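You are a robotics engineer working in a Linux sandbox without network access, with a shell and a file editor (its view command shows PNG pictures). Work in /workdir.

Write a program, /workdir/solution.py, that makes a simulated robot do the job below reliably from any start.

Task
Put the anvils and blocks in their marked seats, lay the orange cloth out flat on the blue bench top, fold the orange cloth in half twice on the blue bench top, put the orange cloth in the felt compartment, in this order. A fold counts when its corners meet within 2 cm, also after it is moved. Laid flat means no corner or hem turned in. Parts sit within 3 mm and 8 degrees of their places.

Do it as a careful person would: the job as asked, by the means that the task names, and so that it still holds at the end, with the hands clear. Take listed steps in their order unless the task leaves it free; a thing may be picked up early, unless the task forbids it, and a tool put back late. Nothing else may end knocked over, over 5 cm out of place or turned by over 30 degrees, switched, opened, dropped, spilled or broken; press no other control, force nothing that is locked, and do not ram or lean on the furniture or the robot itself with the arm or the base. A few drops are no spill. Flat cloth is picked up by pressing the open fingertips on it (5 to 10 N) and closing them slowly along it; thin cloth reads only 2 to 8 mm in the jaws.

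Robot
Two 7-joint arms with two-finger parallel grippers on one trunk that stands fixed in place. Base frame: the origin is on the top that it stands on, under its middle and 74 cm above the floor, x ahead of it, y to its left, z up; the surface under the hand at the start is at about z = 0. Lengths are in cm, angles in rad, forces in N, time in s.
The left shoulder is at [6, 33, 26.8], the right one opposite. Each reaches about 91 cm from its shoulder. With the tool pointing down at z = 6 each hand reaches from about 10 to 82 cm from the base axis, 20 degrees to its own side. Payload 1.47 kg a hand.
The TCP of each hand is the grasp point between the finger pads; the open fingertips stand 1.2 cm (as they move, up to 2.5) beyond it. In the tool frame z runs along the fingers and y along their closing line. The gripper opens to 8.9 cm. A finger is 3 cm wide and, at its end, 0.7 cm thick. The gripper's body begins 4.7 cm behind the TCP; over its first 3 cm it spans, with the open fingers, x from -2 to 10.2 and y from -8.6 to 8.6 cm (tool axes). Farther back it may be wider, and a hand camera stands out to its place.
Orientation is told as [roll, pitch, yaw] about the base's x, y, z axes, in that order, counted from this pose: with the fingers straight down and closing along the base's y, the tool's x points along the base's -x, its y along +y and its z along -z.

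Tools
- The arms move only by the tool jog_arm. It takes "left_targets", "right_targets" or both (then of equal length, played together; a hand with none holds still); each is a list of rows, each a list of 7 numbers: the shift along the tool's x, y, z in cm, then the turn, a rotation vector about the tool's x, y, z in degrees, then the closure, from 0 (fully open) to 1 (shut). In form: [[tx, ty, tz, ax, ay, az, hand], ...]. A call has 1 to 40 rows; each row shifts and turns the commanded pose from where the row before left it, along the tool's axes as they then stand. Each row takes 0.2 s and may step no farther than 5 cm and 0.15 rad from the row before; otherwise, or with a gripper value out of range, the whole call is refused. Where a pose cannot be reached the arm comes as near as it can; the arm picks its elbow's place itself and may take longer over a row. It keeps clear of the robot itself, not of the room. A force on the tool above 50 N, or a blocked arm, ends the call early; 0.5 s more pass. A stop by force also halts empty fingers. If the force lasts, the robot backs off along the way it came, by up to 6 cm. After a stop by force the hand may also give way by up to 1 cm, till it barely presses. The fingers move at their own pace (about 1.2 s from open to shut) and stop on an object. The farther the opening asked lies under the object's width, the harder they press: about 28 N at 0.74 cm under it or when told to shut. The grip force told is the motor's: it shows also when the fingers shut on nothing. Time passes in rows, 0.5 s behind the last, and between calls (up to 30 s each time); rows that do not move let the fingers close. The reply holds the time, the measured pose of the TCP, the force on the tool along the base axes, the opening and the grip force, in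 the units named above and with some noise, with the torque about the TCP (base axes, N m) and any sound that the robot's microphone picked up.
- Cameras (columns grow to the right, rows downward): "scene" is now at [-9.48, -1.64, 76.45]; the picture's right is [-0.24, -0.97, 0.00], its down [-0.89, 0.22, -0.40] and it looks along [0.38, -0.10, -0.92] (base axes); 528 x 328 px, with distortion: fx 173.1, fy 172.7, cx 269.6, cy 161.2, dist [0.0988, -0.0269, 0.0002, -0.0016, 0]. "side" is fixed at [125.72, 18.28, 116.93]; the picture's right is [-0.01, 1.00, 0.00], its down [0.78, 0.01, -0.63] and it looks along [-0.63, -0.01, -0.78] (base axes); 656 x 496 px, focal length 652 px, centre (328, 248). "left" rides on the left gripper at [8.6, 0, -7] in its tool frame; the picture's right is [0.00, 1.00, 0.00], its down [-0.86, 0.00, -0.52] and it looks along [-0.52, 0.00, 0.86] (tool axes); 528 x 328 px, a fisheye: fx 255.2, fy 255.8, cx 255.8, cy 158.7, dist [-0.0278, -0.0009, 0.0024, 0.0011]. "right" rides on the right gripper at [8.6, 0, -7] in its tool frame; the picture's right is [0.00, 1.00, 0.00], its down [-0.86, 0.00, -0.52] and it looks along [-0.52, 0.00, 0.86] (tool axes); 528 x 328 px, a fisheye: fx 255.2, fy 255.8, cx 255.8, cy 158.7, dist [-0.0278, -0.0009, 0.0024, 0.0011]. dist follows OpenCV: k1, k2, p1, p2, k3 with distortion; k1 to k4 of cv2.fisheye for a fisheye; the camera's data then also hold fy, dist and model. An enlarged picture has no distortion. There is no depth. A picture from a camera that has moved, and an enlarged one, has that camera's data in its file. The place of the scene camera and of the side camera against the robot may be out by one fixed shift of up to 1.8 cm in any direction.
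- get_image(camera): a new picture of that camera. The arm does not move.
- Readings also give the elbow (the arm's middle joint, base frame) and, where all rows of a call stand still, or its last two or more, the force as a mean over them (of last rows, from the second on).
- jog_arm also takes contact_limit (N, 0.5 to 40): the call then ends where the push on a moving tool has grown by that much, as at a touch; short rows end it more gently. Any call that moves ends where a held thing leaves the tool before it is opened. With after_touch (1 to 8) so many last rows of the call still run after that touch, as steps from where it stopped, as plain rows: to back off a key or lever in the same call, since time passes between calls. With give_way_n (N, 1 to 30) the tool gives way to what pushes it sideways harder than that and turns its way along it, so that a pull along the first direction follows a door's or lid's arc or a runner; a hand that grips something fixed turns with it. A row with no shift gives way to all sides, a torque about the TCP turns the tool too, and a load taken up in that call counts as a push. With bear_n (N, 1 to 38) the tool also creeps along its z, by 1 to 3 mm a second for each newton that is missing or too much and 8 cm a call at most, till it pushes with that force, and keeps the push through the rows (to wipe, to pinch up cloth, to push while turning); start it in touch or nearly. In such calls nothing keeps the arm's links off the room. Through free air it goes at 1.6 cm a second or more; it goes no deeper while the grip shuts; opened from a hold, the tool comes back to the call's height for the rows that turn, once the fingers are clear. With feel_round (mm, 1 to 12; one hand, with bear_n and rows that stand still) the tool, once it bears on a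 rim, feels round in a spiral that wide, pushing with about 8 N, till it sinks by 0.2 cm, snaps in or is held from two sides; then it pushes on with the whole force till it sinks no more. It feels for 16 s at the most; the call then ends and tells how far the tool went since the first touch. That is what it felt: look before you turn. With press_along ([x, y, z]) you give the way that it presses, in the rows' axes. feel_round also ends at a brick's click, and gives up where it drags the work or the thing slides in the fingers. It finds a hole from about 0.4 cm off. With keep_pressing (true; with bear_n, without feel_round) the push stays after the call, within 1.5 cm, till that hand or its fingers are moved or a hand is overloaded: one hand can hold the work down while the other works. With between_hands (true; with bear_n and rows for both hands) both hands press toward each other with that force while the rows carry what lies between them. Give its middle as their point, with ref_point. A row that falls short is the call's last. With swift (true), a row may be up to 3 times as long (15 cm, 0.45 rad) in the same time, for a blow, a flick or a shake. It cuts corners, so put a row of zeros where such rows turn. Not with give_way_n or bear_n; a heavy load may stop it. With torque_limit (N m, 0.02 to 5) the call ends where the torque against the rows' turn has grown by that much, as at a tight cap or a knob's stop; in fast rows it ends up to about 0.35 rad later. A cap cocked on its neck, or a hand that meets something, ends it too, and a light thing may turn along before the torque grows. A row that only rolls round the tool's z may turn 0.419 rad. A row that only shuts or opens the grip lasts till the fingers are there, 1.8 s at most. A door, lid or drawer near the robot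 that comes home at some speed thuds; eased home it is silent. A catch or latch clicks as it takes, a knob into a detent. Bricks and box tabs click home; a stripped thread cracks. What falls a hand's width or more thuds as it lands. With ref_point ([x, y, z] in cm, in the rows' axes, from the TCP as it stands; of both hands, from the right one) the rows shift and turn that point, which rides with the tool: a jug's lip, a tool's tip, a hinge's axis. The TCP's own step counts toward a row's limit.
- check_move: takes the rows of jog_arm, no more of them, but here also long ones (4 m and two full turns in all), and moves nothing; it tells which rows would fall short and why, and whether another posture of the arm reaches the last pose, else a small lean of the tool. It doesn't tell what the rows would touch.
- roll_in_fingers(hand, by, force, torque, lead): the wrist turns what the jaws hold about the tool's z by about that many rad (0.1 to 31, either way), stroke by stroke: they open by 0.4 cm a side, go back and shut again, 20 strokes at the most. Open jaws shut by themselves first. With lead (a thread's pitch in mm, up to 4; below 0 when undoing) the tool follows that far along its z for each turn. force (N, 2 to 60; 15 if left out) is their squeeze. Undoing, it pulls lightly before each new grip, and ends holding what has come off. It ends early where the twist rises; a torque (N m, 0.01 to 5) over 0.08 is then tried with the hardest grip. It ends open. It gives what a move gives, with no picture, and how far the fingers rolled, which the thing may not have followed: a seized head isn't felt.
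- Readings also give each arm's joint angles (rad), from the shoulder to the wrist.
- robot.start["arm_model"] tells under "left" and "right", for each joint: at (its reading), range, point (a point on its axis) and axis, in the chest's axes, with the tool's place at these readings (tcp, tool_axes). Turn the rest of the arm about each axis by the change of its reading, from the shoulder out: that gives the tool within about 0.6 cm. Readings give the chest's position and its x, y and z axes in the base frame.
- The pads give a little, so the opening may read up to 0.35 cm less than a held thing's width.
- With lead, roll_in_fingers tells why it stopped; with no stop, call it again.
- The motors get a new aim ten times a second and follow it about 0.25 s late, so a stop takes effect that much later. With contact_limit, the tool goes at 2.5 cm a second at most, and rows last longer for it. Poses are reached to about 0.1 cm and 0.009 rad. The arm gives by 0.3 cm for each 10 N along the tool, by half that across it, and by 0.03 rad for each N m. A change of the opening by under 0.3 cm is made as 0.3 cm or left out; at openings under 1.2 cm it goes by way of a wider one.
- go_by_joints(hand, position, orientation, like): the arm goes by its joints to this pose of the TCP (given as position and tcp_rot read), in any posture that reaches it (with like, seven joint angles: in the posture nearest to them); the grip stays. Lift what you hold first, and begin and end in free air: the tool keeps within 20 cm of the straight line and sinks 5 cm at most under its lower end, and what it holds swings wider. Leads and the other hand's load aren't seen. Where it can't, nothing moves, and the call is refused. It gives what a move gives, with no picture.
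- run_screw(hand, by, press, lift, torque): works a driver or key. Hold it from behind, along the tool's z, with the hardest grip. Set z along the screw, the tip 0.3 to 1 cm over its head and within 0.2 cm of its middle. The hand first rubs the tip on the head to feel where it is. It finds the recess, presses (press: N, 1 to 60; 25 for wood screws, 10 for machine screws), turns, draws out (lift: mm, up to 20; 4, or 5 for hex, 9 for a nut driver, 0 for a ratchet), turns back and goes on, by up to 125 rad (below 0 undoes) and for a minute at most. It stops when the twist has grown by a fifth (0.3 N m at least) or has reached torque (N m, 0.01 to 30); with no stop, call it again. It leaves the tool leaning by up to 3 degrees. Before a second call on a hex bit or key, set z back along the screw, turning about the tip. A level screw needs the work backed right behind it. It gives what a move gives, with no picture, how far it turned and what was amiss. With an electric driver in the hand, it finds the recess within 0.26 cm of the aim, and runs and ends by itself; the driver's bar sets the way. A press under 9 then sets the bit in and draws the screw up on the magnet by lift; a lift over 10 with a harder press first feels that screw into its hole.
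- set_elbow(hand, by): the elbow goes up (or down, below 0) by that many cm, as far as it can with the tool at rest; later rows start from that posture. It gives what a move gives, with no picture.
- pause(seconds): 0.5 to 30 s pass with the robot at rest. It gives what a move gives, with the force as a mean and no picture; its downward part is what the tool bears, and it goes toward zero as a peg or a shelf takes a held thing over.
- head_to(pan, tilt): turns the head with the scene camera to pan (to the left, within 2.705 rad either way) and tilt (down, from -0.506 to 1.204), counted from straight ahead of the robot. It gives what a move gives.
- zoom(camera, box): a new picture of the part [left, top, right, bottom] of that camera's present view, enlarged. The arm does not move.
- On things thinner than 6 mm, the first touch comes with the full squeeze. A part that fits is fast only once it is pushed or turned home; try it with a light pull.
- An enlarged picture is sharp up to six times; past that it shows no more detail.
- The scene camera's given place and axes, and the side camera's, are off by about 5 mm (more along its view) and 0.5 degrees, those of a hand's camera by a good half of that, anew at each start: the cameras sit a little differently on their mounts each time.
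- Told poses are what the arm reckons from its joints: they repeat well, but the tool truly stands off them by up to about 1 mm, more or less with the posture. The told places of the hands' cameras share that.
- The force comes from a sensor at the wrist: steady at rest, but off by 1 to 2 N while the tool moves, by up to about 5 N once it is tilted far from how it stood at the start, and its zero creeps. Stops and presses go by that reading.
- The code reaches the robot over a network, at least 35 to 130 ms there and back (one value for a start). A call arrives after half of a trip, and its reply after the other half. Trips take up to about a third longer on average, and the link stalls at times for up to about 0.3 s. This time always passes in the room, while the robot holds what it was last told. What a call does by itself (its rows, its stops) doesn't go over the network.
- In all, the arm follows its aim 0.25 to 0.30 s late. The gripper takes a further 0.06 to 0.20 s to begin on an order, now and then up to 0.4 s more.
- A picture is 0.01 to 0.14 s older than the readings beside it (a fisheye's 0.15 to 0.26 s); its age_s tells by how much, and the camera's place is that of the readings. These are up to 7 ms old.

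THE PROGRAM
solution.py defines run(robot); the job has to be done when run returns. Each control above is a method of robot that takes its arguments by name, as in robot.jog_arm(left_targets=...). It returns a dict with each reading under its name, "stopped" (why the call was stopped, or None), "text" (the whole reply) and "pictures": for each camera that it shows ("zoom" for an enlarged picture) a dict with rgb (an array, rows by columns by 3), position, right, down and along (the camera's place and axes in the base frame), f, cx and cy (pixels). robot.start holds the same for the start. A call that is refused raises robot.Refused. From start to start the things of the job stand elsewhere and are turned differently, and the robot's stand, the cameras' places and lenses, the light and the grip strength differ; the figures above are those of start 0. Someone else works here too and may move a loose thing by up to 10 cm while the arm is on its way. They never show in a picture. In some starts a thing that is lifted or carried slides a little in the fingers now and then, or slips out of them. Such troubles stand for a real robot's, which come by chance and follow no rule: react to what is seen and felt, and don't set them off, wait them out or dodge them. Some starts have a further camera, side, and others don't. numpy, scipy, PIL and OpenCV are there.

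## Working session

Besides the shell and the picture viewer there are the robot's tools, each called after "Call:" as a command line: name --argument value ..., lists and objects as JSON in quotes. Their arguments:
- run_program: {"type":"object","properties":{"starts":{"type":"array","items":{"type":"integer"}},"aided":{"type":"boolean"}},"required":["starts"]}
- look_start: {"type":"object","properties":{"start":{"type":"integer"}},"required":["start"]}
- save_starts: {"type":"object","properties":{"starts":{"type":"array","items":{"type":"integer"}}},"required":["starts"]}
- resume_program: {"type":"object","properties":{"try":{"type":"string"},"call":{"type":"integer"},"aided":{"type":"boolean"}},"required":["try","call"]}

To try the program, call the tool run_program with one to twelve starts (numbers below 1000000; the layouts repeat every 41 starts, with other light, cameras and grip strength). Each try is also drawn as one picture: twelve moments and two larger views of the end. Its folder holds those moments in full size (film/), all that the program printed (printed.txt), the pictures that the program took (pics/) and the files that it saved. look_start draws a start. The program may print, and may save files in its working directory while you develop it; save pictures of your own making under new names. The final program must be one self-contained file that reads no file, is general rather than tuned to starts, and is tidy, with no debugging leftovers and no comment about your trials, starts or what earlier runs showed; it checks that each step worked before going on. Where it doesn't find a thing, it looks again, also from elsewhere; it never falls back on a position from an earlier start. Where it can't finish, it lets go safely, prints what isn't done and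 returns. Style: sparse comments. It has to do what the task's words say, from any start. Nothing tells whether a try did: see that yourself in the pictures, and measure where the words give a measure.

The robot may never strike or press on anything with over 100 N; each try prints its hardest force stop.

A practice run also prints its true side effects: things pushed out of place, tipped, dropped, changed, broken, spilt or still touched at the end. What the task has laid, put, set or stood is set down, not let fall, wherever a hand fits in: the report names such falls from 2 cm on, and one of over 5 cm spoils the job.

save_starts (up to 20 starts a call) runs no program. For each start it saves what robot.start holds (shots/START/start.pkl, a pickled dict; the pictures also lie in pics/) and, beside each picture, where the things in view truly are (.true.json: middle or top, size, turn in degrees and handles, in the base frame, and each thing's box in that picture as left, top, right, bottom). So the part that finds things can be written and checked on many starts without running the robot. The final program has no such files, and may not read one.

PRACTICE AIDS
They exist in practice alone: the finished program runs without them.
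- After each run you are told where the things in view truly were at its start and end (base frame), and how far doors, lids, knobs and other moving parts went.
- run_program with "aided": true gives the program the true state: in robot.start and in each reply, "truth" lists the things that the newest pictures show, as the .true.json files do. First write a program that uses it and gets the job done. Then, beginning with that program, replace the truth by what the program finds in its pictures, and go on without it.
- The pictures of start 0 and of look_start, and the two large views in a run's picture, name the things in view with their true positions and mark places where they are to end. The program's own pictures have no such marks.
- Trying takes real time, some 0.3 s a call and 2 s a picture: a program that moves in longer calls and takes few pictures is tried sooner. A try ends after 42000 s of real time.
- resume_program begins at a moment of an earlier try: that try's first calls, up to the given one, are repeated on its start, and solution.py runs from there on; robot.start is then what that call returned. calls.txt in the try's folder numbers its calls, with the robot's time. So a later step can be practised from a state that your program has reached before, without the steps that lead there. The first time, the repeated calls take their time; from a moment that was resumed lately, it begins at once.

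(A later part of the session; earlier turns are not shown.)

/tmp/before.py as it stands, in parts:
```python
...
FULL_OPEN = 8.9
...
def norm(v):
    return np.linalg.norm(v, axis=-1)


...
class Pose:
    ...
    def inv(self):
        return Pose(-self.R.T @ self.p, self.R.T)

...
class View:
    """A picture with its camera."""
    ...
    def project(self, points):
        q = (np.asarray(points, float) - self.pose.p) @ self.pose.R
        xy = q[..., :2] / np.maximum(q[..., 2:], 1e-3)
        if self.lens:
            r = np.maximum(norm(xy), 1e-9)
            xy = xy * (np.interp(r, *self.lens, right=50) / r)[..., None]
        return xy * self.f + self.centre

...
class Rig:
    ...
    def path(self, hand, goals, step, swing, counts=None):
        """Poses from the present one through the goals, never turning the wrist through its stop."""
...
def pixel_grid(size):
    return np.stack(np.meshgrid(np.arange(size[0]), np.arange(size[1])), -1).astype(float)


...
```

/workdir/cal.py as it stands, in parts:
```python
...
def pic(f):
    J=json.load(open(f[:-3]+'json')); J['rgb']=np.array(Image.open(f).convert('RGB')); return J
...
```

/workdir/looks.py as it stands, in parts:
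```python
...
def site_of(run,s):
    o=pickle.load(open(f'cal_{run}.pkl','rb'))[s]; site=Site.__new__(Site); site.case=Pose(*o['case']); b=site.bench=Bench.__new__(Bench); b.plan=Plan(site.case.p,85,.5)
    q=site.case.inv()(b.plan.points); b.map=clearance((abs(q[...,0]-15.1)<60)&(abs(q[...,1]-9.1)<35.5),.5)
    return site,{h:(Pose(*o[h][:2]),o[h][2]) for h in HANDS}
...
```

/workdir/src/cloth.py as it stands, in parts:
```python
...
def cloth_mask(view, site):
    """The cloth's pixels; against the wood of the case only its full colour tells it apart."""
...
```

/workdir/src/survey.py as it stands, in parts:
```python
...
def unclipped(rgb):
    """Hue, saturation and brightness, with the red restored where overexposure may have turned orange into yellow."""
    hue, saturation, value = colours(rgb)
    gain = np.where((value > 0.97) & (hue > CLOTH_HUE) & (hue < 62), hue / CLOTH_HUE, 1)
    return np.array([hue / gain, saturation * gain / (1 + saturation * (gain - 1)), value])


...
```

View /workdir/pics/m.png

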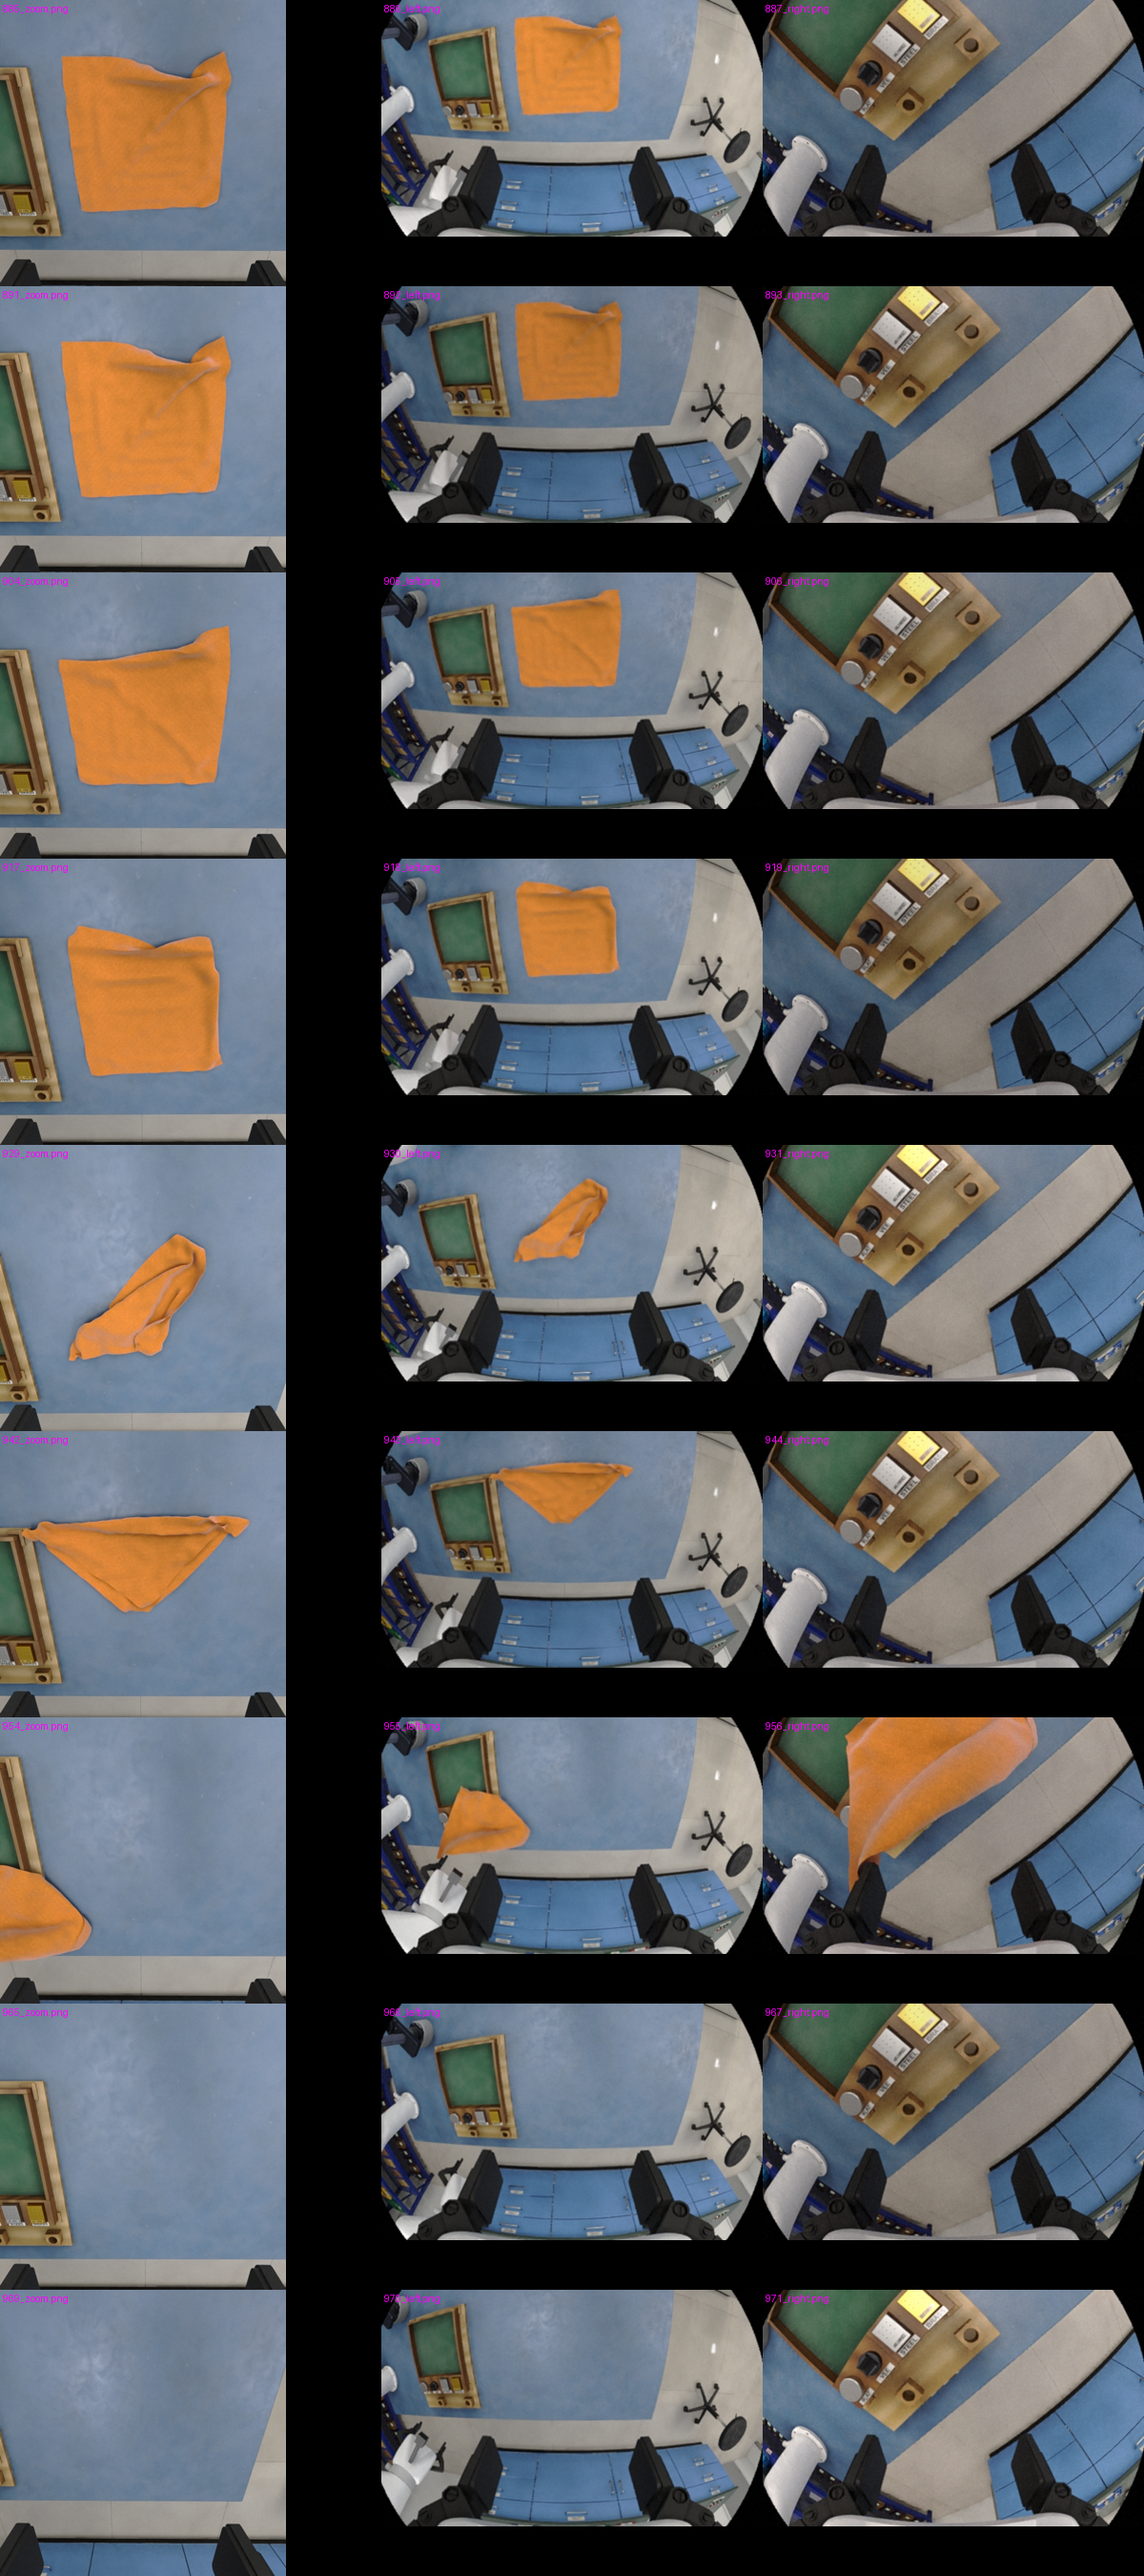

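```bash
cd /workdir; cat cal.py looks.py ins.py; (time python cal.py 064) 2>&1 | tail -18
```

```text
"""calibration of an unaided run from its own pictures -> /workdir/cal_RUN.pkl"""
import os; os.environ['OMP_NUM_THREADS']=os.environ['OPENBLAS_NUM_THREADS']='1'
from dev import *
import json,glob
from PIL import Image
load_src(globals(),"base","shapes","vision","survey","cloth",'spread','fold'); exec(DEVSRC)
cv2.setNumThreads(1)
def pic(f):
    J=json.load(open(f[:-3]+'json')); J['rgb']=np.array(Image.open(f).convert('RGB')); return J
def fingers_of(J,w=8.9):
    a=np.radians(31.1); Rc=np.array([[0,1,0],[-np.cos(a),0,-np.sin(a)],[-np.sin(a),0,np.cos(a)]]).T
    R=np.array([J['right'],J['down'],J['along']]).T
    return [] 
def one(a):
    run,s=a
    F=sorted((int(os.path.basename(f).split('_')[0]),f) for f in glob.glob(f'runs/{run}_start{s}/pics/*.png') if not os.path.basename(f).startswith('000'))
    k=next(n for n,f in F if f.endswith('right.png'))
    Z=[(n,f) for n,f in F if f.endswith('zoom.png')]
    L=[View(pic(f)) for n,f in Z if n<k][-3:]; Rr=[View(pic(f)) for n,f in Z if n>k][:8]
    case=Pose([24.1,-5.0,0] if int(s)%41==34 else [27.635,-1.495,0],turn(UP*np.pi/4)); out={}
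    for h,V in (('left',L),('right',Rr)):
        m,case,ag=calibrate(V,case); out[h]=(m.p,m.R,white_balance(V,case),ag)
    out['case']=(case.p,case.R)
    return s,out
if __name__=='__main__':
    from multiprocessing import Pool
    run=sys.argv[1]; S=[d.split('start')[1] for d in sorted(glob.glob(f'runs/{run}_start*'))]
    with Pool(2) as p: R=dict(p.map(one,[(run,s) for s in S],1))
    pickle.dump(R,open(f'cal_{run}.pkl','wb'))
    for s,o in R.items(): print(s,*[(o[h][0].round(2),o[h][2].round(2),round(o[h][3],2)) for h in HANDS],o['case'][0].round(2))
"""looks.py RUN START: flatness verdicts of the overview looks"""
from cal import *
def site_of(run,s):
    o=pickle.load(open(f'cal_{run}.pkl','rb'))[s]; site=Site.__new__(Site); site.case=Pose(*o['case']); b=site.bench=Bench.__new__(Bench); b.plan=Plan(site.case.p,85,.5)
    q=site.case.inv()(b.plan.points); b.map=clearance((abs(q[...,0]-15.1)<60)&(abs(q[...,1]-9.1)<35.5),.5)
    return site,{h:(Pose(*o[h][:2]),o[h][2]) for h in HANDS}
def looks(run,s):
    site,C=site_of(run,s); out=[]
    for n,f in sorted((int(os.path.basename(f).split('_')[0]),f) for f in glob.glob(f'runs/{run}_start{s}/pics/*zoom.png')):
        if n>30 and os.path.exists(f'runs/{run}_start{s}/pics/{n+1:03d}_left.png'):
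            v=View(pic(f),C['left'][0],(),C['left'][1]); B=blobs(cloth_mask(v,site))
            if B: out.append((n,Outline(v,B[0],.2)))
    return site,out
if __name__=='__main__':
  for s in sys.argv[2:]:
    site,L=looks(sys.argv[1],s); print('start',s)
    for n,o in L:
        if o.share>.85:
            print(n,f'{o.share:.3f}',' '.join(f'{o.length(*d):.1f}' for d in o.sides),'w',f'{max(o.waviness(*d) for d in o.sides):.1f}','F',[(round(float(np.degrees(wrap(heading(f[1])-np.pi/4)))/45),round(float(f[2]),1)) for f in o.faulty_corners(2.1)],'FLAT'*bool(o.is_flat(2.1)),'flat'*bool(o.is_flat(np.pi)))
"""inspection views of an unaided run, grouped"""
import os; os.environ['OMP_NUM_THREADS']=os.environ['OPENBLAS_NUM_THREADS']='1'
from dev import *
import json,glob
from PIL import Image
load_src(globals(),"base","shapes","vision","survey","cloth",'spread','fold'); exec(DEVSRC)
cv2.setNumThreads(1)
CAL={}
def cal(run,s): return CAL.setdefault(run,pickle.load(open(f'cal_{run}.pkl','rb')))[s]
def case_of(run,s): return Pose(*cal(run,s)['case'])
def load_view(f,o):
    J=json.load(open(f[:-3]+'json')); J['rgb']=np.array(Image.open(f).convert('RGB')); return View(J,Pose(*o[:2]),(),o[2])
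def groups(run,s):
    F=sorted((int(os.path.basename(f).split('_')[0]),f) for f in glob.glob(f'runs/{run}_start{s}/pics/*zoom.png'))
    out=[];cur=[];began=False
    for n,f in F:
        J=json.load(open(f[:-3]+'json')); began|=os.path.exists(f'runs/{run}_start{s}/pics/{n+1:03d}_left.png') and n>30
        d=J['position'][2]/-J['along'][2]
        if began and 16.5<d<22.5 and J['f']>900 and J['position'][2]<19.5:
            if cur and n-cur[-1][0]>4: out.append(cur);cur=[]
            cur.append((n,f))
    out+=[cur]
    res=[];case=case_of(run,s);way=lambda a:level(np.radians(45+a))
    for g in out:
        if len(g)!=4: continue
        V=[load_view(f,cal(run,s)['left' if g[1][0]-g[0][0]==1 and i%2==0 else 'right']) for i,(n,f) in enumerate(g)]
        ground=[v.on_level(v.size/2-.5,0) for v in V]
        if g[1][0]-g[0][0]==1:
            for idx,diag in (([0,2],135),([1,3],45)): res.append(dict(stage='f1'+'LR'[diag==45],n=g[idx[0]][0],views=[V[i] for i in idx],place=np.mean([ground[i] for i in idx],0)-way(diag),inward=way(diag),count=2))
        elif norm(case.inv()(ground[0])[:2])<16: res.append(dict(stage='st',n=g[0][0],views=V,place=case(FELT)+10.5*way(-45),inward=way(135),count=4))
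        else: res.append(dict(stage='f2',n=g[0][0],views=V,place=np.mean(ground,0)-way(-35),inward=way(-35),count=4))
    for r in res: r.update(case=case,run=run,s=s)
    return res
def marks(r):
    out=[]
    for v in r['views']:
        L=Layers(v,r['place'],r['inward']); c=L.corners(CASE.placed(r['case']))[:r['count']]; e=c[:0]
        if 0<len(c)<r['count']: e=L.turned_in(c[c.sum(1).argmax()])+5.3*(r['count']==2)
        S=L.across_sight(np.vstack([c,e])); out.append((v.project(L.at(c)),v.project(L.at(e)),norm(S[:,None]-S).max() if len(S) else np.nan))
    return out
def draw(r,M,Z=380):
    T=[]
    for v,(c,e,sp) in zip(r['views'],M):
        im=np.ascontiguousarray(v.rgb[...,::-1])
        for P,col in ((c,(0,255,0)),(e,(255,0,255))):
            for p in P: cv2.circle(im,tuple(map(int,p)),7,col,1)
        im=cv2.resize(im,(Z,Z),interpolation=cv2.INTER_AREA); cv2.putText(im,f"{r['s']} {r['n']} {r['stage']} {sp:.2f}",(2,14),0,.5,(255,255,255),2); T.append(im)
    return T
def show(T,C=4):
    while len(T)%C: T.append(np.zeros_like(T[0]))
    cv2.imwrite('pics/m.png',np.vstack([np.hstack(T[i:i+C]) for i in range(0,len(T),C)]))
def one(a):
    R=groups(*a)
    for r in R: r['M']=marks(r)
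    return R
if __name__=='__main__':
    from multiprocessing import Pool
    run=sys.argv[1]; S=[d.split('start')[1] for d in sorted(glob.glob(f'runs/{run}_start*'))]
    with Pool(2) as p: RR=p.map(one,[(run,s) for s in S],1)
    pickle.dump([{**r,'views':[(v.rgb,) for v in r['views']]} for R in RR for r in R],open(f'/tmp/ins{run}.pkl','wb'))
    for s,R in zip(S,RR):
        print(s,' '.join(f"{r['n']}{r['stage']}:"+'/'.join(f'{m[2]:.1f}'+'*'*len(m[1]) for m in r['M'])+('!!' if not np.nanmax([m[2] for m in r['M']])<=WIDEST_SPREAD[r['count']] else '') for r in R))
1000 (array([-0.03, -0.15,  0.17]), array([1.  , 1.01, 1.04]), np.float64(0.78)) (array([ 0.02, -0.05, -0.3 ]), array([1., 1., 1.]), np.float64(0.71)) [27.63 -1.59  0.  ]
1001 (array([-0.16, -0.14, -0.08]), array([1.01, 1.  , 1.03]), np.float64(0.8)) (array([ 0.03,  0.09, -0.81]), array([1.02, 1.  , 1.  ]), np.float64(0.8)) [27.67 -1.5   0.  ]
1002 (array([ 0.03, -0.29,  0.13]), array([1.02, 1.  , 1.02]), np.float64(0.86)) (array([-0.01, -0.02,  0.39]), array([1.26, 1.04, 1.  ]), np.float64(0.83)) [27.53 -1.58  0.  ]
1003 (array([ 0.06, -0.08,  0.07]), array([1.  , 1.  , 1.01]), np.float64(0.82)) (array([-0.03,  0.03, -0.22]), array([1.  , 1.03, 1.06]), np.float64(0.78)) [27.69 -1.48  0.  ]
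1004 (array([ 0.11, -0.25, -0.37]), array([1.  , 1.01, 1.04]), np.float64(0.86)) (array([ 0.04,  0.04, -0.61]), array([1.  , 1.02, 1.08]), np.float64(0.73)) [27.72 -1.71  0.  ]
1005 (array([-0.01,  0.2 ,  0.42]), array([1.  , 1.02, 1.05]), np.float64(0.82)) (array([0.01, 0.11, 0.17]), array([1.  , 1.  , 1.03]), np.float64(0.73)) [27.58 -1.56  0.  ]
1006 (array([ 0.24, -0.03, -0.56]), array([1.  , 1.  , 1.02]), np.float64(0.31)) (array([ 0.41,  0.24, -0.96]), array([1.01, 1.  , 1.01]), np.float64(0.22)) [28.33 -0.79  0.  ]
1007 (array([-0.07,  0.04, -0.2 ]), array([1.  , 1.01, 1.06]), np.float64(0.87)) (array([0.23, 0.2 , 0.22]), array([1.  , 1.03, 1.08]), np.float64(0.85)) [27.57 -1.47  0.  ]
1008 (array([ 0.08,  0.12, -0.35]), array([1., 1., 1.]), np.float64(0.86)) (array([-0.01,  0.31, -0.27]), array([1.  , 1.02, 1.05]), np.float64(0.75)) [27.63 -1.5   0.  ]
1009 (array([-0.03, -0.16, -0.32]), array([1.01, 1.  , 1.05]), np.float64(0.86)) (array([-0.14, -0.19,  0.79]), array([1.  , 1.04, 1.13]), np.float64(0.75)) [27.64 -1.46  0.  ]
1010 (array([-0.03, -0.03,  0.07]), array([1.  , 1.02, 1.07]), np.float64(0.8)) (array([ 0.  , -0.16,  0.2 ]), array([1.  , 1.04, 1.07]), np.float64(0.83)) [27.61 -1.47  0.  ]
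1011 (array([ 0.48, -0.07,  0.7 ]), array([1.01, 1.  , 1.  ]), np.float64(0.78)) (array([-0.09,  0.28,  0.14]), array([1.01, 1.01, 1.  ]), np.float64(0.67)) [27.57 -1.46  0.  ]

real	0m15.346s
user	0m24.189s
sys	0m1.932s
```

```bash
cd /workdir; sed -i 's/case=Pose(\[24.1,-5.0,0\] if int(s)%41==34 else/case=Pose([24.1,-5.0,0] if int(s)%41==34 else [20.56,-8.57,0] if int(s)%41==22 else/' cal.py; python cal.py 064 | grep 1006; sed -i "s/if 0<len(c)<r\['count'\]: e=.*/if len(c)==1 and r['count']==2: e=L.turned_in(c[0])/" ins.py; time python ins.py 064; cat > t65.py <<'E'
from looks import *
def shares(a):
    run,s=a; site,C=site_of(run,s); out=[]
    for f in sorted(glob.glob(f'runs/{run}_start{s}/pics/*_left.png'),key=lambda f:int(os.path.basename(f).split('_')[0])):
        n=int(os.path.basename(f).split('_')[0]); g=f'runs/{run}_start{s}/pics/{n+1:03d}_right.png'
        if n>30 and os.path.exists(g):
            r=[]
            for h,p in (('left',f),('right',g)):
                v=View(pic(p),C[h][0],(),C[h][1]); a=np.radians(31.1); Rc=np.array([[0,1,0],[-np.cos(a),0,-np.sin(a)],[-np.sin(a),0,np.cos(a)]]).T
                tool=v.told@Pose([8.6,0,-7],Rc).inv(); below=v.project(tool([[0,sd*FULL_OPEN/2,4] for sd in (1,-1)])); m=cloth_mask(v,site)
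                r.append(round(float(max(m[norm(pixel_grid(v.size)-px)<22].mean() for px in below)),2))
            out.append((n,*r))
    return s,len(out),[o for o in out if max(o[1:])>0.02]
if __name__=='__main__':
    from multiprocessing import Pool
    J=[(run,d.split('start')[1]) for run in sys.argv[1:] for d in sorted(glob.glob(f'runs/{run}_start*'))]
    with Pool(2) as p:
        for r in p.imap(shares,J): print(*r,flush=True)
E
time python t65.py 064 062
```

```text
1006 (array([0.2 , 0.01, 0.21]), array([1.  , 1.01, 1.04]), np.float64(0.87)) (array([ 0.26,  0.17, -0.28]), array([1.  , 1.  , 1.04]), np.float64(0.69)) [20.71 -8.4   0.  ]
1000 220f1L:0.4/0.3 221f1R:1.0/1.0 264f2:1.4/1.2/1.0/1.4 295st:1.1/1.0/1.1/1.2
1001 205f1L:0.0/0.0 206f1R:1.6/1.5!! 253f1L:0.0/0.0 254f1R:1.4/1.3!! 298f1L:0.0/0.0 299f1R:0.0/0.0 341f2:0.5/0.7/0.5/0.6 371st:0.9/0.9/0.8/0.8
1002 211f1L:0.6/0.7 212f1R:0.0/0.0 556f1L:0.5/0.6 557f1R:0.8/0.8 598f2:0.0/0.0/0.0/0.0 637st:3.9/2.4/1.9/4.5!! 763f1L:0.9/1.3* 764f1R:0.0/0.0 804f2:0.0/0.0/0.0/0.0 833st:0.0/0.0/0.0/0.3
1003 238f1L:0.7/0.6 239f1R:1.2/1.1 281f2:0.8/0.8/1.2/0.9 311st:0.5/0.0/0.5/2.1!! 381f1L:1.2*/0.9 382f1R:0.0/0.0 423f2:1.4/1.5/1.8/1.3 454st:3.3/3.9/1.4/1.4!!
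1004 256f1L:0.8/0.8 257f1R:1.4/1.3!! 408f1L:0.8/1.1* 409f1R:0.0/0.0 452f2:0.0/1.0/0.7/0.7 482st:1.3/0.0/1.1/1.3
1005 202f1L:0.4/0.0 203f1R:0.4/0.4 252f2:0.8/0.8/0.6/0.8 285st:1.3/1.2/1.3/1.4
1006 193f1L:0.0/0.0 194f1R:1.9*/1.9!! 229f1L:0.0/0.0 230f1R:1.5*/1.7*!! 284f1L:1.0/1.0 285f1R:2.4/3.1*!! 337f1L:0.7/0.6 338f1R:1.3*/1.4*!! 370f1L:0.4/0.4 371f1R:1.3*/1.1 412f2:1.9/1.8/1.6/1.8!! 496f1L:0.6/0.5 497f1R:1.0/1.0 742f1L:0.8*/0.9 743f1R:2.0/1.9!! 822f1L:0.0/0.0 823f1R:0.7/0.6 870f2:0.0/0.7/0.8/0.0 902st:0.5/0.3/0.6/0.6
1007 191f1L:0.3/0.0 192f1R:0.0/0.0 370f1L:1.0/1.0 371f1R:0.9/1.0 415f2:1.1/1.6/1.5/1.3 444st:2.0/0.9/1.9/2.0!! 716f1L:0.9/0.0 717f1R:0.0/0.0 789f1L:0.0/0.0 790f1R:1.3/1.4!! 832f1L:0.0/0.0 833f1R:0.9/0.9 875f2:1.1/1.1/1.1/1.1 905st:1.2/1.1/1.0/1.7
1008 271f1L:1.0/0.9 272f1R:1.0/0.9 316f2:0.9/1.1/1.1/1.1 346st:1.3/1.3/1.5/1.4
1009 349f1L:1.0/1.0 350f1R:0.5/0.4 392f2:1.1/0.9/0.0/0.0 514f1L:0.0/0.0 515f1R:0.0/0.0 577f2:0.0/1.9/2.2/0.8!! 770f1L:1.8/1.8!! 771f1R:1.1/1.0 866f1L:0.6/0.7 867f1R:1.0/0.9 907f2:1.0/0.9/0.6/0.9 936st:1.5/1.5/1.5/0.7 1054f1L:0.0/2.1!! 1055f1R:1.1/1.1 1111f1L:1.9/1.8!! 1112f1R:0.0/0.0 1156f1L:0.6*/0.0 1157f1R:0.3/0.4 1198f2:1.4/1.9/1.9/0.6!! 1368f1L:0.0/0.0 1369f1R:1.1/1.1 1482f1L:3.0/3.2!! 1483f1R:0.0/0.0 1629f1L:0.0/0.3 1630f1R:0.3/0.4 1671f2:1.6/1.8/1.9/0.4!! 1824f1L:0.9/0.8 1825f1R:1.6*/1.7*!! 1856f1L:0.8/0.9 1857f1R:1.5*/1.6*!! 1925f1L:2.9/3.2!! 1926f1R:0.0/0.0 1971f1L:0.8/0.8 1972f1R:1.5*/1.6!! 2003f1L:0.7/0.7 2004f1R:1.4*/1.6*!! 2034f1L:0.8/0.8 2035f1R:1.1/1.1 2074f2:1.3/1.3/1.3/1.3 2104st:1.0/1.5/1.5/1.0
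1010 230f1L:1.3*/1.3*!! 231f1R:0.5/0.5 357f1L:0.4/0.4 358f1R:0.0/0.0 400f2:1.0/0.8/0.8/0.0 950f1L:1.3/1.1!! 951f1R:1.5/1.4!! 1277f1L:1.5*/1.3!! 1278f1R:0.0/0.0 1464f1L:1.7/1.7*!! 1465f1R:0.6/0.5 1495f1L:1.4*/1.7*!! 1496f1R:0.6/0.6 1527f1L:1.6/1.4!! 1528f1R:0.7/0.6 1558f1L:1.3*/1.4*!! 1559f1R:0.4/0.4 1591f1L:1.4*/1.6*!! 1592f1R:0.4/0.4 1622f1L:1.2*/1.3*!! 1623f1R:0.4/0.4 1681f1L:0.3/0.0 1682f1R:1.4/1.3!! 1833f1L:1.8/0.7!! 1834f1R:0.0/0.0 1891f1L:0.8/1.3* 1892f1R:0.6/0.5 1931f2:0.0/0.0/0.0/0.0 1961st:0.8/0.9/0.9/0.8
1011 216f1L:0.8/0.8 217f1R:0.5/0.5 262f2:2.4/2.2/1.9/2.3!! 415f1L:1.2/1.3!! 416f1R:0.0/0.0 482f1L:1.1/1.5*!! 483f1R:0.0/0.0 632f1L:0.0/0.0 633f1R:0.9/0.9 675f2:0.8/0.7/0.8/0.0 705st:1.3/0.7/0.8/0.8
1000 7 []
1001 11 []
1002 41 []
1003 67 [(955, 0.24, 0.02)]
1004 19 []
1005 7 []
1006 46 []
1007 45 []
1008 14 []
1009 126 []
1010 135 []
1011 35 []
30 5 []
31 5 []
32 103 [(1309, 0.23, 0.0)]
33 14 []
34 4 []
35 24 []
36 70 []
37 46 []
38 22 []
39 21 []
40 42 []
906 78 []
real	0m49.699s
user	1m35.993s
sys	0m1.382s

real	1m52.843s
user	3m19.117s
sys	0m12.269s
```

```bash
cd /workdir; grep -n "def park" -A14 src/base.py; grep -n "def route" -A16 src/base.py; python - <<'E'
from PIL import Image, ImageDraw
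F=['064_start1003/pics/955_left.png','064_start1003/pics/956_right.png','062_start32/pics/1309_left.png','062_start32/pics/1310_right.png']
import glob,os
N=sorted((int(os.path.basename(f).split('_')[0]),f) for f in glob.glob('runs/062_start32/pics/*_left.png'))
prev=[f for n,f in N if n<1309][-1]; nxt=[(n,f) for n,f in N if n>1309][0]
F=['runs/'+f for f in F]+[prev,nxt[1]]
im=Image.new('RGB',(528*2,328*3))
for i,f in enumerate(F):
    p=Image.open(f).convert('RGB'); ImageDraw.Draw(p).text((3,3),f[5:],fill=(255,0,255)); im.paste(p,(i%2*528,i//2*328))
im.save('pics/m.png')
E
grep -n "zoom" runs/062_start32/calls.txt | tail -12; tail -50 runs/062_start32/calls.txt | tr '\n' ';'; grep -l "shed" runs/*/printed.txt | head -20
```

```text
267:    def park(self, hand):
268-        outward = 0.7 * SIDE[hand]
269-        place = self.shoulder[hand] + 30 * level(outward) + 2 * UP
270-        if norm(self.pose(hand).p - place) > 3:
271-            self.travel(hand, Pose(place, tool_axes(outward + np.pi + np.clip(self.last_joint(hand), -2.4, 2.4))))
272-
273-    def reaches(self, hand, goals):
274-        poses = sum(self.path(hand, goals, 12.0, 0.5), [])
275-        try:
276-            reply = self.robot.check_move(**{hand + "_targets": self.rows(self.pose(hand), poses, [4.0] * len(poses))})
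277-        except self.robot.Refused as refusal:
278-            debug("refused", str(refusal))
279-            return False
280-        debug("check", reply["text"][:300])
281-        return "fall short" not in reply["text"]
239:    def route(self, hand, goal, height=16.0):
240-        """Up, across and down to the goal."""
241-        ends = self.pose(hand), goal
242-        return [Pose(at_height(end.p, max(end.p[2], height)), end.R) for end in ends] + [goal]
243-
244-    def travel(self, hand, goal, opening=None):
245-        if self.move({hand: self.route(hand, goal)}, opening, rest=2):
246-            return
247-        if not self.state["stopped"]:
248-            self.unbend(hand)
249-        if not self.move({hand: self.route(hand, goal, 22)}, opening, rest=2):
250-            raise Trouble(f"the {hand} hand was stopped on its way")
251-
252-    def repose(self, hand, pose):
253-        """Go to the pose by the joints, into the posture with the elbow up."""
254-        like = [-SIDE[hand] * heading(pose.p - self.shoulder[hand]), 0.3, 0, 2, 0, 1.2, SIDE[hand] * self.wrist_turn(hand, pose)]
255-        try:
1152:1152 2982.0 s zoom
1163:1163 3011.2 s zoom
1174:1174 3039.8 s zoom
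1186:1186 3077.3 s zoom
1199:1199 3112.1 s zoom
1211:1211 3142.6 s zoom
1222:1222 3176.8 s zoom
1234:1234 3207.4 s zoom
1238:1238 3210.2 s zoom
1243:1243 3222.1 s zoom
1248:1248 3234.1 s zoom
1253:1253 3240.6 s zoom
1208 3135.6 s jog_arm;1209 3138.7 s jog_arm;1210 3142.5 s jog_arm;1211 3142.6 s zoom;1212 3142.8 s get_image;1213 3143.0 s get_image;1214 3152.5 s jog_arm;1215 3155.4 s jog_arm;1216 3156.8 s jog_arm;1217 3161.7 s jog_arm;1218 3166.9 s jog_arm;1219 3168.4 s jog_arm;1220 3171.8 s jog_arm;1221 3176.7 s jog_arm;1222 3176.8 s zoom;1223 3177.0 s get_image;1224 3177.2 s get_image;1225 3183.2 s jog_arm;1226 3186.0 s jog_arm;1227 3187.3 s jog_arm;1228 3191.2 s jog_arm;1229 3193.1 s jog_arm;1230 3198.5 s jog_arm;1231 3200.4 s jog_arm;1232 3203.4 s jog_arm;1233 3207.3 s jog_arm;1234 3207.4 s zoom;1235 3207.6 s get_image;1236 3207.8 s get_image;1237 3210.1 s jog_arm;1238 3210.2 s zoom;1239 3210.4 s get_image;1240 3210.6 s get_image;1241 3219.5 s jog_arm;1242 3222.0 s jog_arm;1243 3222.1 s zoom;1244 3222.3 s get_image;1245 3222.5 s get_image;1246 3231.4 s jog_arm;1247 3234.0 s jog_arm;1248 3234.1 s zoom;1249 3234.2 s get_image;1250 3234.5 s get_image;1251 3237.0 s jog_arm;1252 3240.4 s go_by_joints;1253 3240.6 s zoom;1254 3240.7 s get_image;1255 3240.9 s get_image;1256 3244.2 s jog_arm;1257 3247.8 s jog_arm;
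```

View /workdir/pics/m.png

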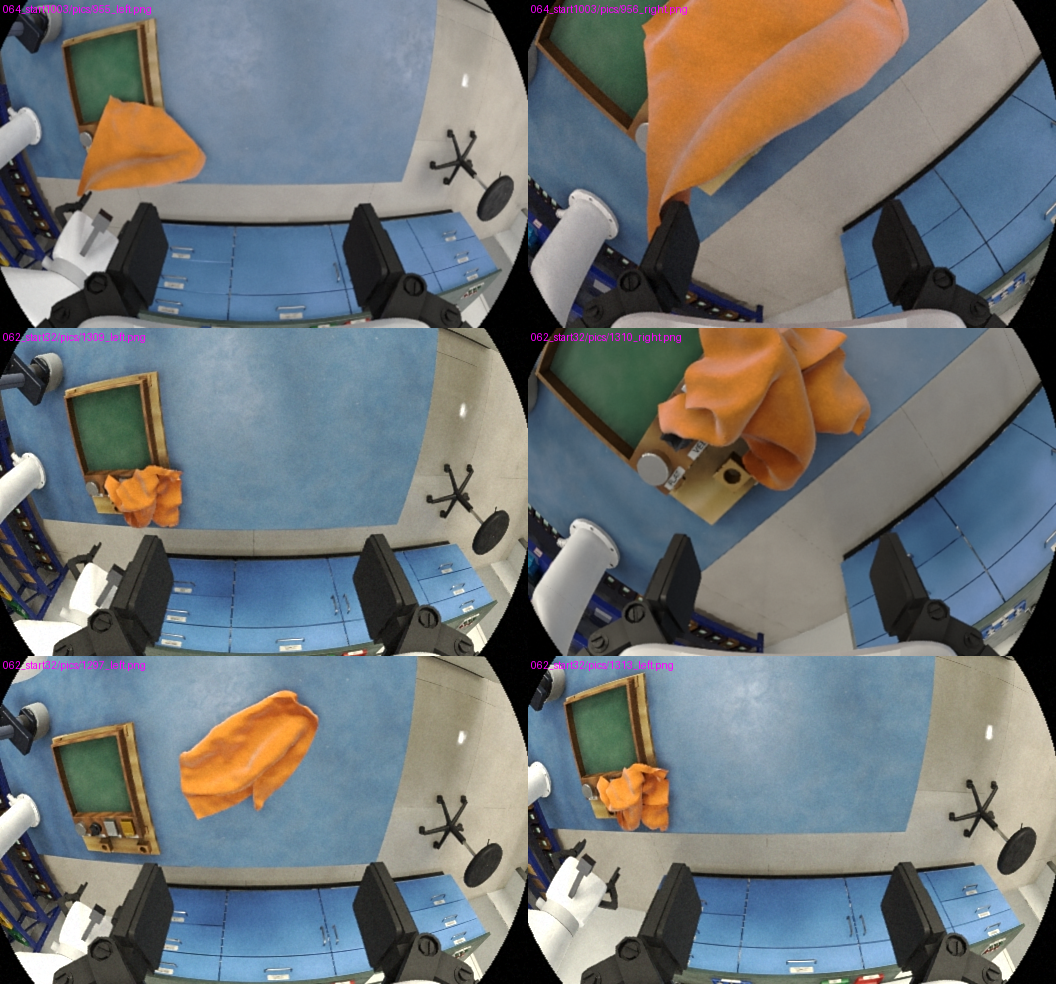

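```bash
cd /workdir; cat > t66.py <<'E'
from looks import *
site,C=site_of('064','1003'); T=[]
for h,p in (('left','955_left'),('right','956_right')):
    v=View(pic(f'runs/064_start1003/pics/{p}.png'),C[h][0],(),C[h][1]); a=np.radians(31.1); Rc=np.array([[0,1,0],[-np.cos(a),0,-np.sin(a)],[-np.sin(a),0,np.cos(a)]]).T
    tool=v.told@Pose([8.6,0,-7],Rc).inv(); below=v.project(tool([[0,sd*FULL_OPEN/2,4] for sd in (1,-1)])); m=cloth_mask(v,site); print(tool.p,below)
    im=np.uint8(np.clip(v.rgb,0,255))[...,::-1].copy(); im[m]=im[m]//2+[0,120,0]
    for b in below: cv2.circle(im,tuple(map(int,b)),22,(255,0,255),1)
    T.append(cv2.resize(im[100:300,40:260],None,fx=2.5,fy=2.5))
    for y,x in ((170,150),(185,140),(190,150),(200,130),(215,127),(120,200)): print(h,(y,x),v.rgb[y,x].round(),unclipped(v.rgb)[:,y,x].round(2))
cv2.imwrite('pics/m.png',np.hstack(T))
E
python t66.py; grep -l "shed\|snag" runs/*/*.txt | head
```

```text
[49.09  24.866 45.061] [[334.461 190.35 ]
 [176.422 190.044]]
left (170, 150) [188 116  45] [29.95  0.76  0.74]
left (185, 140) [183 129  88] [25.71  0.51  0.71]
left (190, 150) [148 143 137] [29.75  0.07  0.58]
left (200, 130) [154 150 143] [32.86  0.08  0.6 ]
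left (215, 127) [154 149 142] [33.35  0.08  0.6 ]
left (120, 200) [117 134 159] [214.65   0.27   0.62]
[ 43.876 -12.047  20.941] [[333.436 187.312]
 [178.332 187.507]]
right (170, 150) [177 128  95] [23.87  0.46  0.7 ]
right (185, 140) [170 129 105] [22.72  0.39  0.67]
right (190, 150) [177 113  52] [28.94  0.71  0.66]
right (200, 130) [152  96  50] [26.57  0.67  0.6 ]
right (215, 127) [149  88  38] [26.68  0.74  0.6 ]
right (120, 200) [195 128  67] [28.31  0.66  0.76]
runs/044_start88/log.txt
runs/045_start88/log.txt
runs/046_start170/log.txt
runs/046_start177/log.txt
runs/046_start184/log.txt
runs/046_start211/log.txt
runs/046_start218/log.txt
runs/046_start225/log.txt
runs/046_start227/log.txt
runs/046_start252/log.txt
```

View /workdir/pics/m.png

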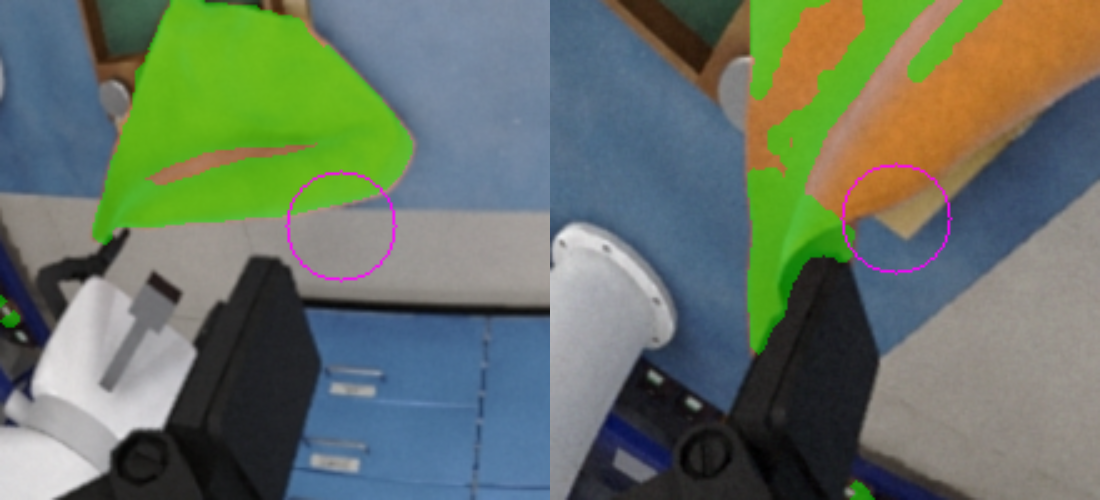

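```bash
cd /workdir; grep -H "ACT: shed" runs/*/log.txt | cut -c1-90; grep -H "snag:" runs/*/log.txt | awk '$NF>0.05' | cut -c1-100 | head -40
```

```text
runs/045_start88/log.txt:[86 19] ACT: shed
runs/044_start88/log.txt:[86 15] snag: left 0.06
runs/044_start88/log.txt:[89 24] snag: left 0.06
runs/044_start88/log.txt:[91 31] snag: left 0.06
runs/044_start88/log.txt:[95 47] snag: left 0.06
runs/044_start88/log.txt:[98 55] snag: left 0.06
runs/044_start88/log.txt:[100 62] snag: left 0.06
runs/044_start88/log.txt:[102 69] snag: left 0.06
runs/045_start88/log.txt:[86 18] snag: left 1.00
runs/049_start416/log.txt:[614 1602] snag: left 0.10
runs/049_start416/log.txt:[614 1603] snag: right 0.12
runs/049_start416/log.txt:[617 1620] snag: right 0.13
runs/049_start416/log.txt:[620 1630] snag: right 0.14
runs/049_start416/log.txt:[622 1643] snag: right 0.15
runs/049_start416/log.txt:[624 1658] snag: right 0.13
runs/049_start416/log.txt:[627 1672] snag: right 0.14
runs/049_start416/log.txt:[629 1688] snag: right 0.13
runs/049_start416/log.txt:[632 1701] snag: right 0.14
```

```bash
cd /workdir; ls runs/049_start416/pics | sort -n | tail -12; ls runs/045_start88/pics runs/044_start88/pics | tail -50 | tr '\n' ' '; grep -n "snag\|shed" -A3 runs/045_start88/log.txt | cut -c1-160 | head -30; python - <<'E'
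from PIL import Image, ImageDraw
import glob,os
def S(d,k): return [f for n,f in sorted((int(os.path.basename(f).split('_')[0]),f) for f in glob.glob(f'runs/{d}/pics/*_{k}.png'))]
F=S('049_start416','left')[-8:-7]+S('049_start416','right')[-8:-7]+S('049_start416','left')[-1:]+S('049_start416','right')[-1:]+S('044_start88','left')[-1:]+S('045_start88','left')[:3]
im=Image.new('RGB',(528*2,328*4))
for i,f in enumerate(F):
    p=Image.open(f).convert('RGB'); ImageDraw.Draw(p).text((3,3),f[5:],fill=(255,0,255)); im.paste(p,(i%2*528,i//2*328))
im.save('pics/m.png'); print(F)
E
```

```text
343_zoom.json
343_zoom.png
344_left.json
344_left.png
345_right.json
345_right.png
347_zoom.json
347_zoom.png
348_left.json
348_left.png
349_right.json
349_right.png
076_zoom.json 076_zoom.png 077_left.json 077_left.png 078_right.json 078_right.png 081_zoom.json 081_zoom.png 082_left.json 082_left.png 083_right.json 083_right.png 085_zoom.json 085_zoom.png 086_left.json 086_left.png 087_right.json 087_right.png 089_zoom.json 089_zoom.png 090_left.json 090_left.png 091_right.json 091_right.png  runs/045_start88/pics: 052_side.json 052_side.png 053_scene.json 053_scene.png 055_left.json 055_left.png 056_zoom.json 056_zoom.png 059_zoom.json 059_zoom.png 060_left.json 060_left.png 061_right.json 061_right.png 068_zoom.json 068_zoom.png 070_zoom.json 070_zoom.png 076_zoom.json 076_zoom.png 077_left.json 077_left.png 078_right.json 078_right.png 5:[86 18] snag: left 1.00
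6:[86 19] snag: right 0.00
7:[86 19] ACT: shed
8-[90 27] jog: {'right': ([ 28.93, -52.34,  28.91])}  
9-[96 39] jog: {'left': ([42.69, 26.39,  3.82])}  
10-[103 52] jog: {'right': ([51.43, 17.77,  5.  ])}  
--
18:[117 83] snag: left 0.00
19:[117 84] snag: right 0.00
20-[117 84] look: #3 273.00 [[20.3, 14.9, 18.2, 10.3], [0.8, 0.6, 2.5, 0.8], [1.5, 1.7, 2.1, 2.2]] ([[30.6, -3.5, 0.1], [38.8, 1.2, 0.0], [32.4, -4.3, 0.2], [34
['runs/049_start416/pics/319_left.png', 'runs/049_start416/pics/320_right.png', 'runs/049_start416/pics/348_left.png', 'runs/049_start416/pics/349_right.png', 'runs/044_start88/pics/090_left.png', 'runs/045_start88/pics/055_left.png', 'runs/045_start88/pics/060_left.png', 'runs/045_start88/pics/077_left.png']
```

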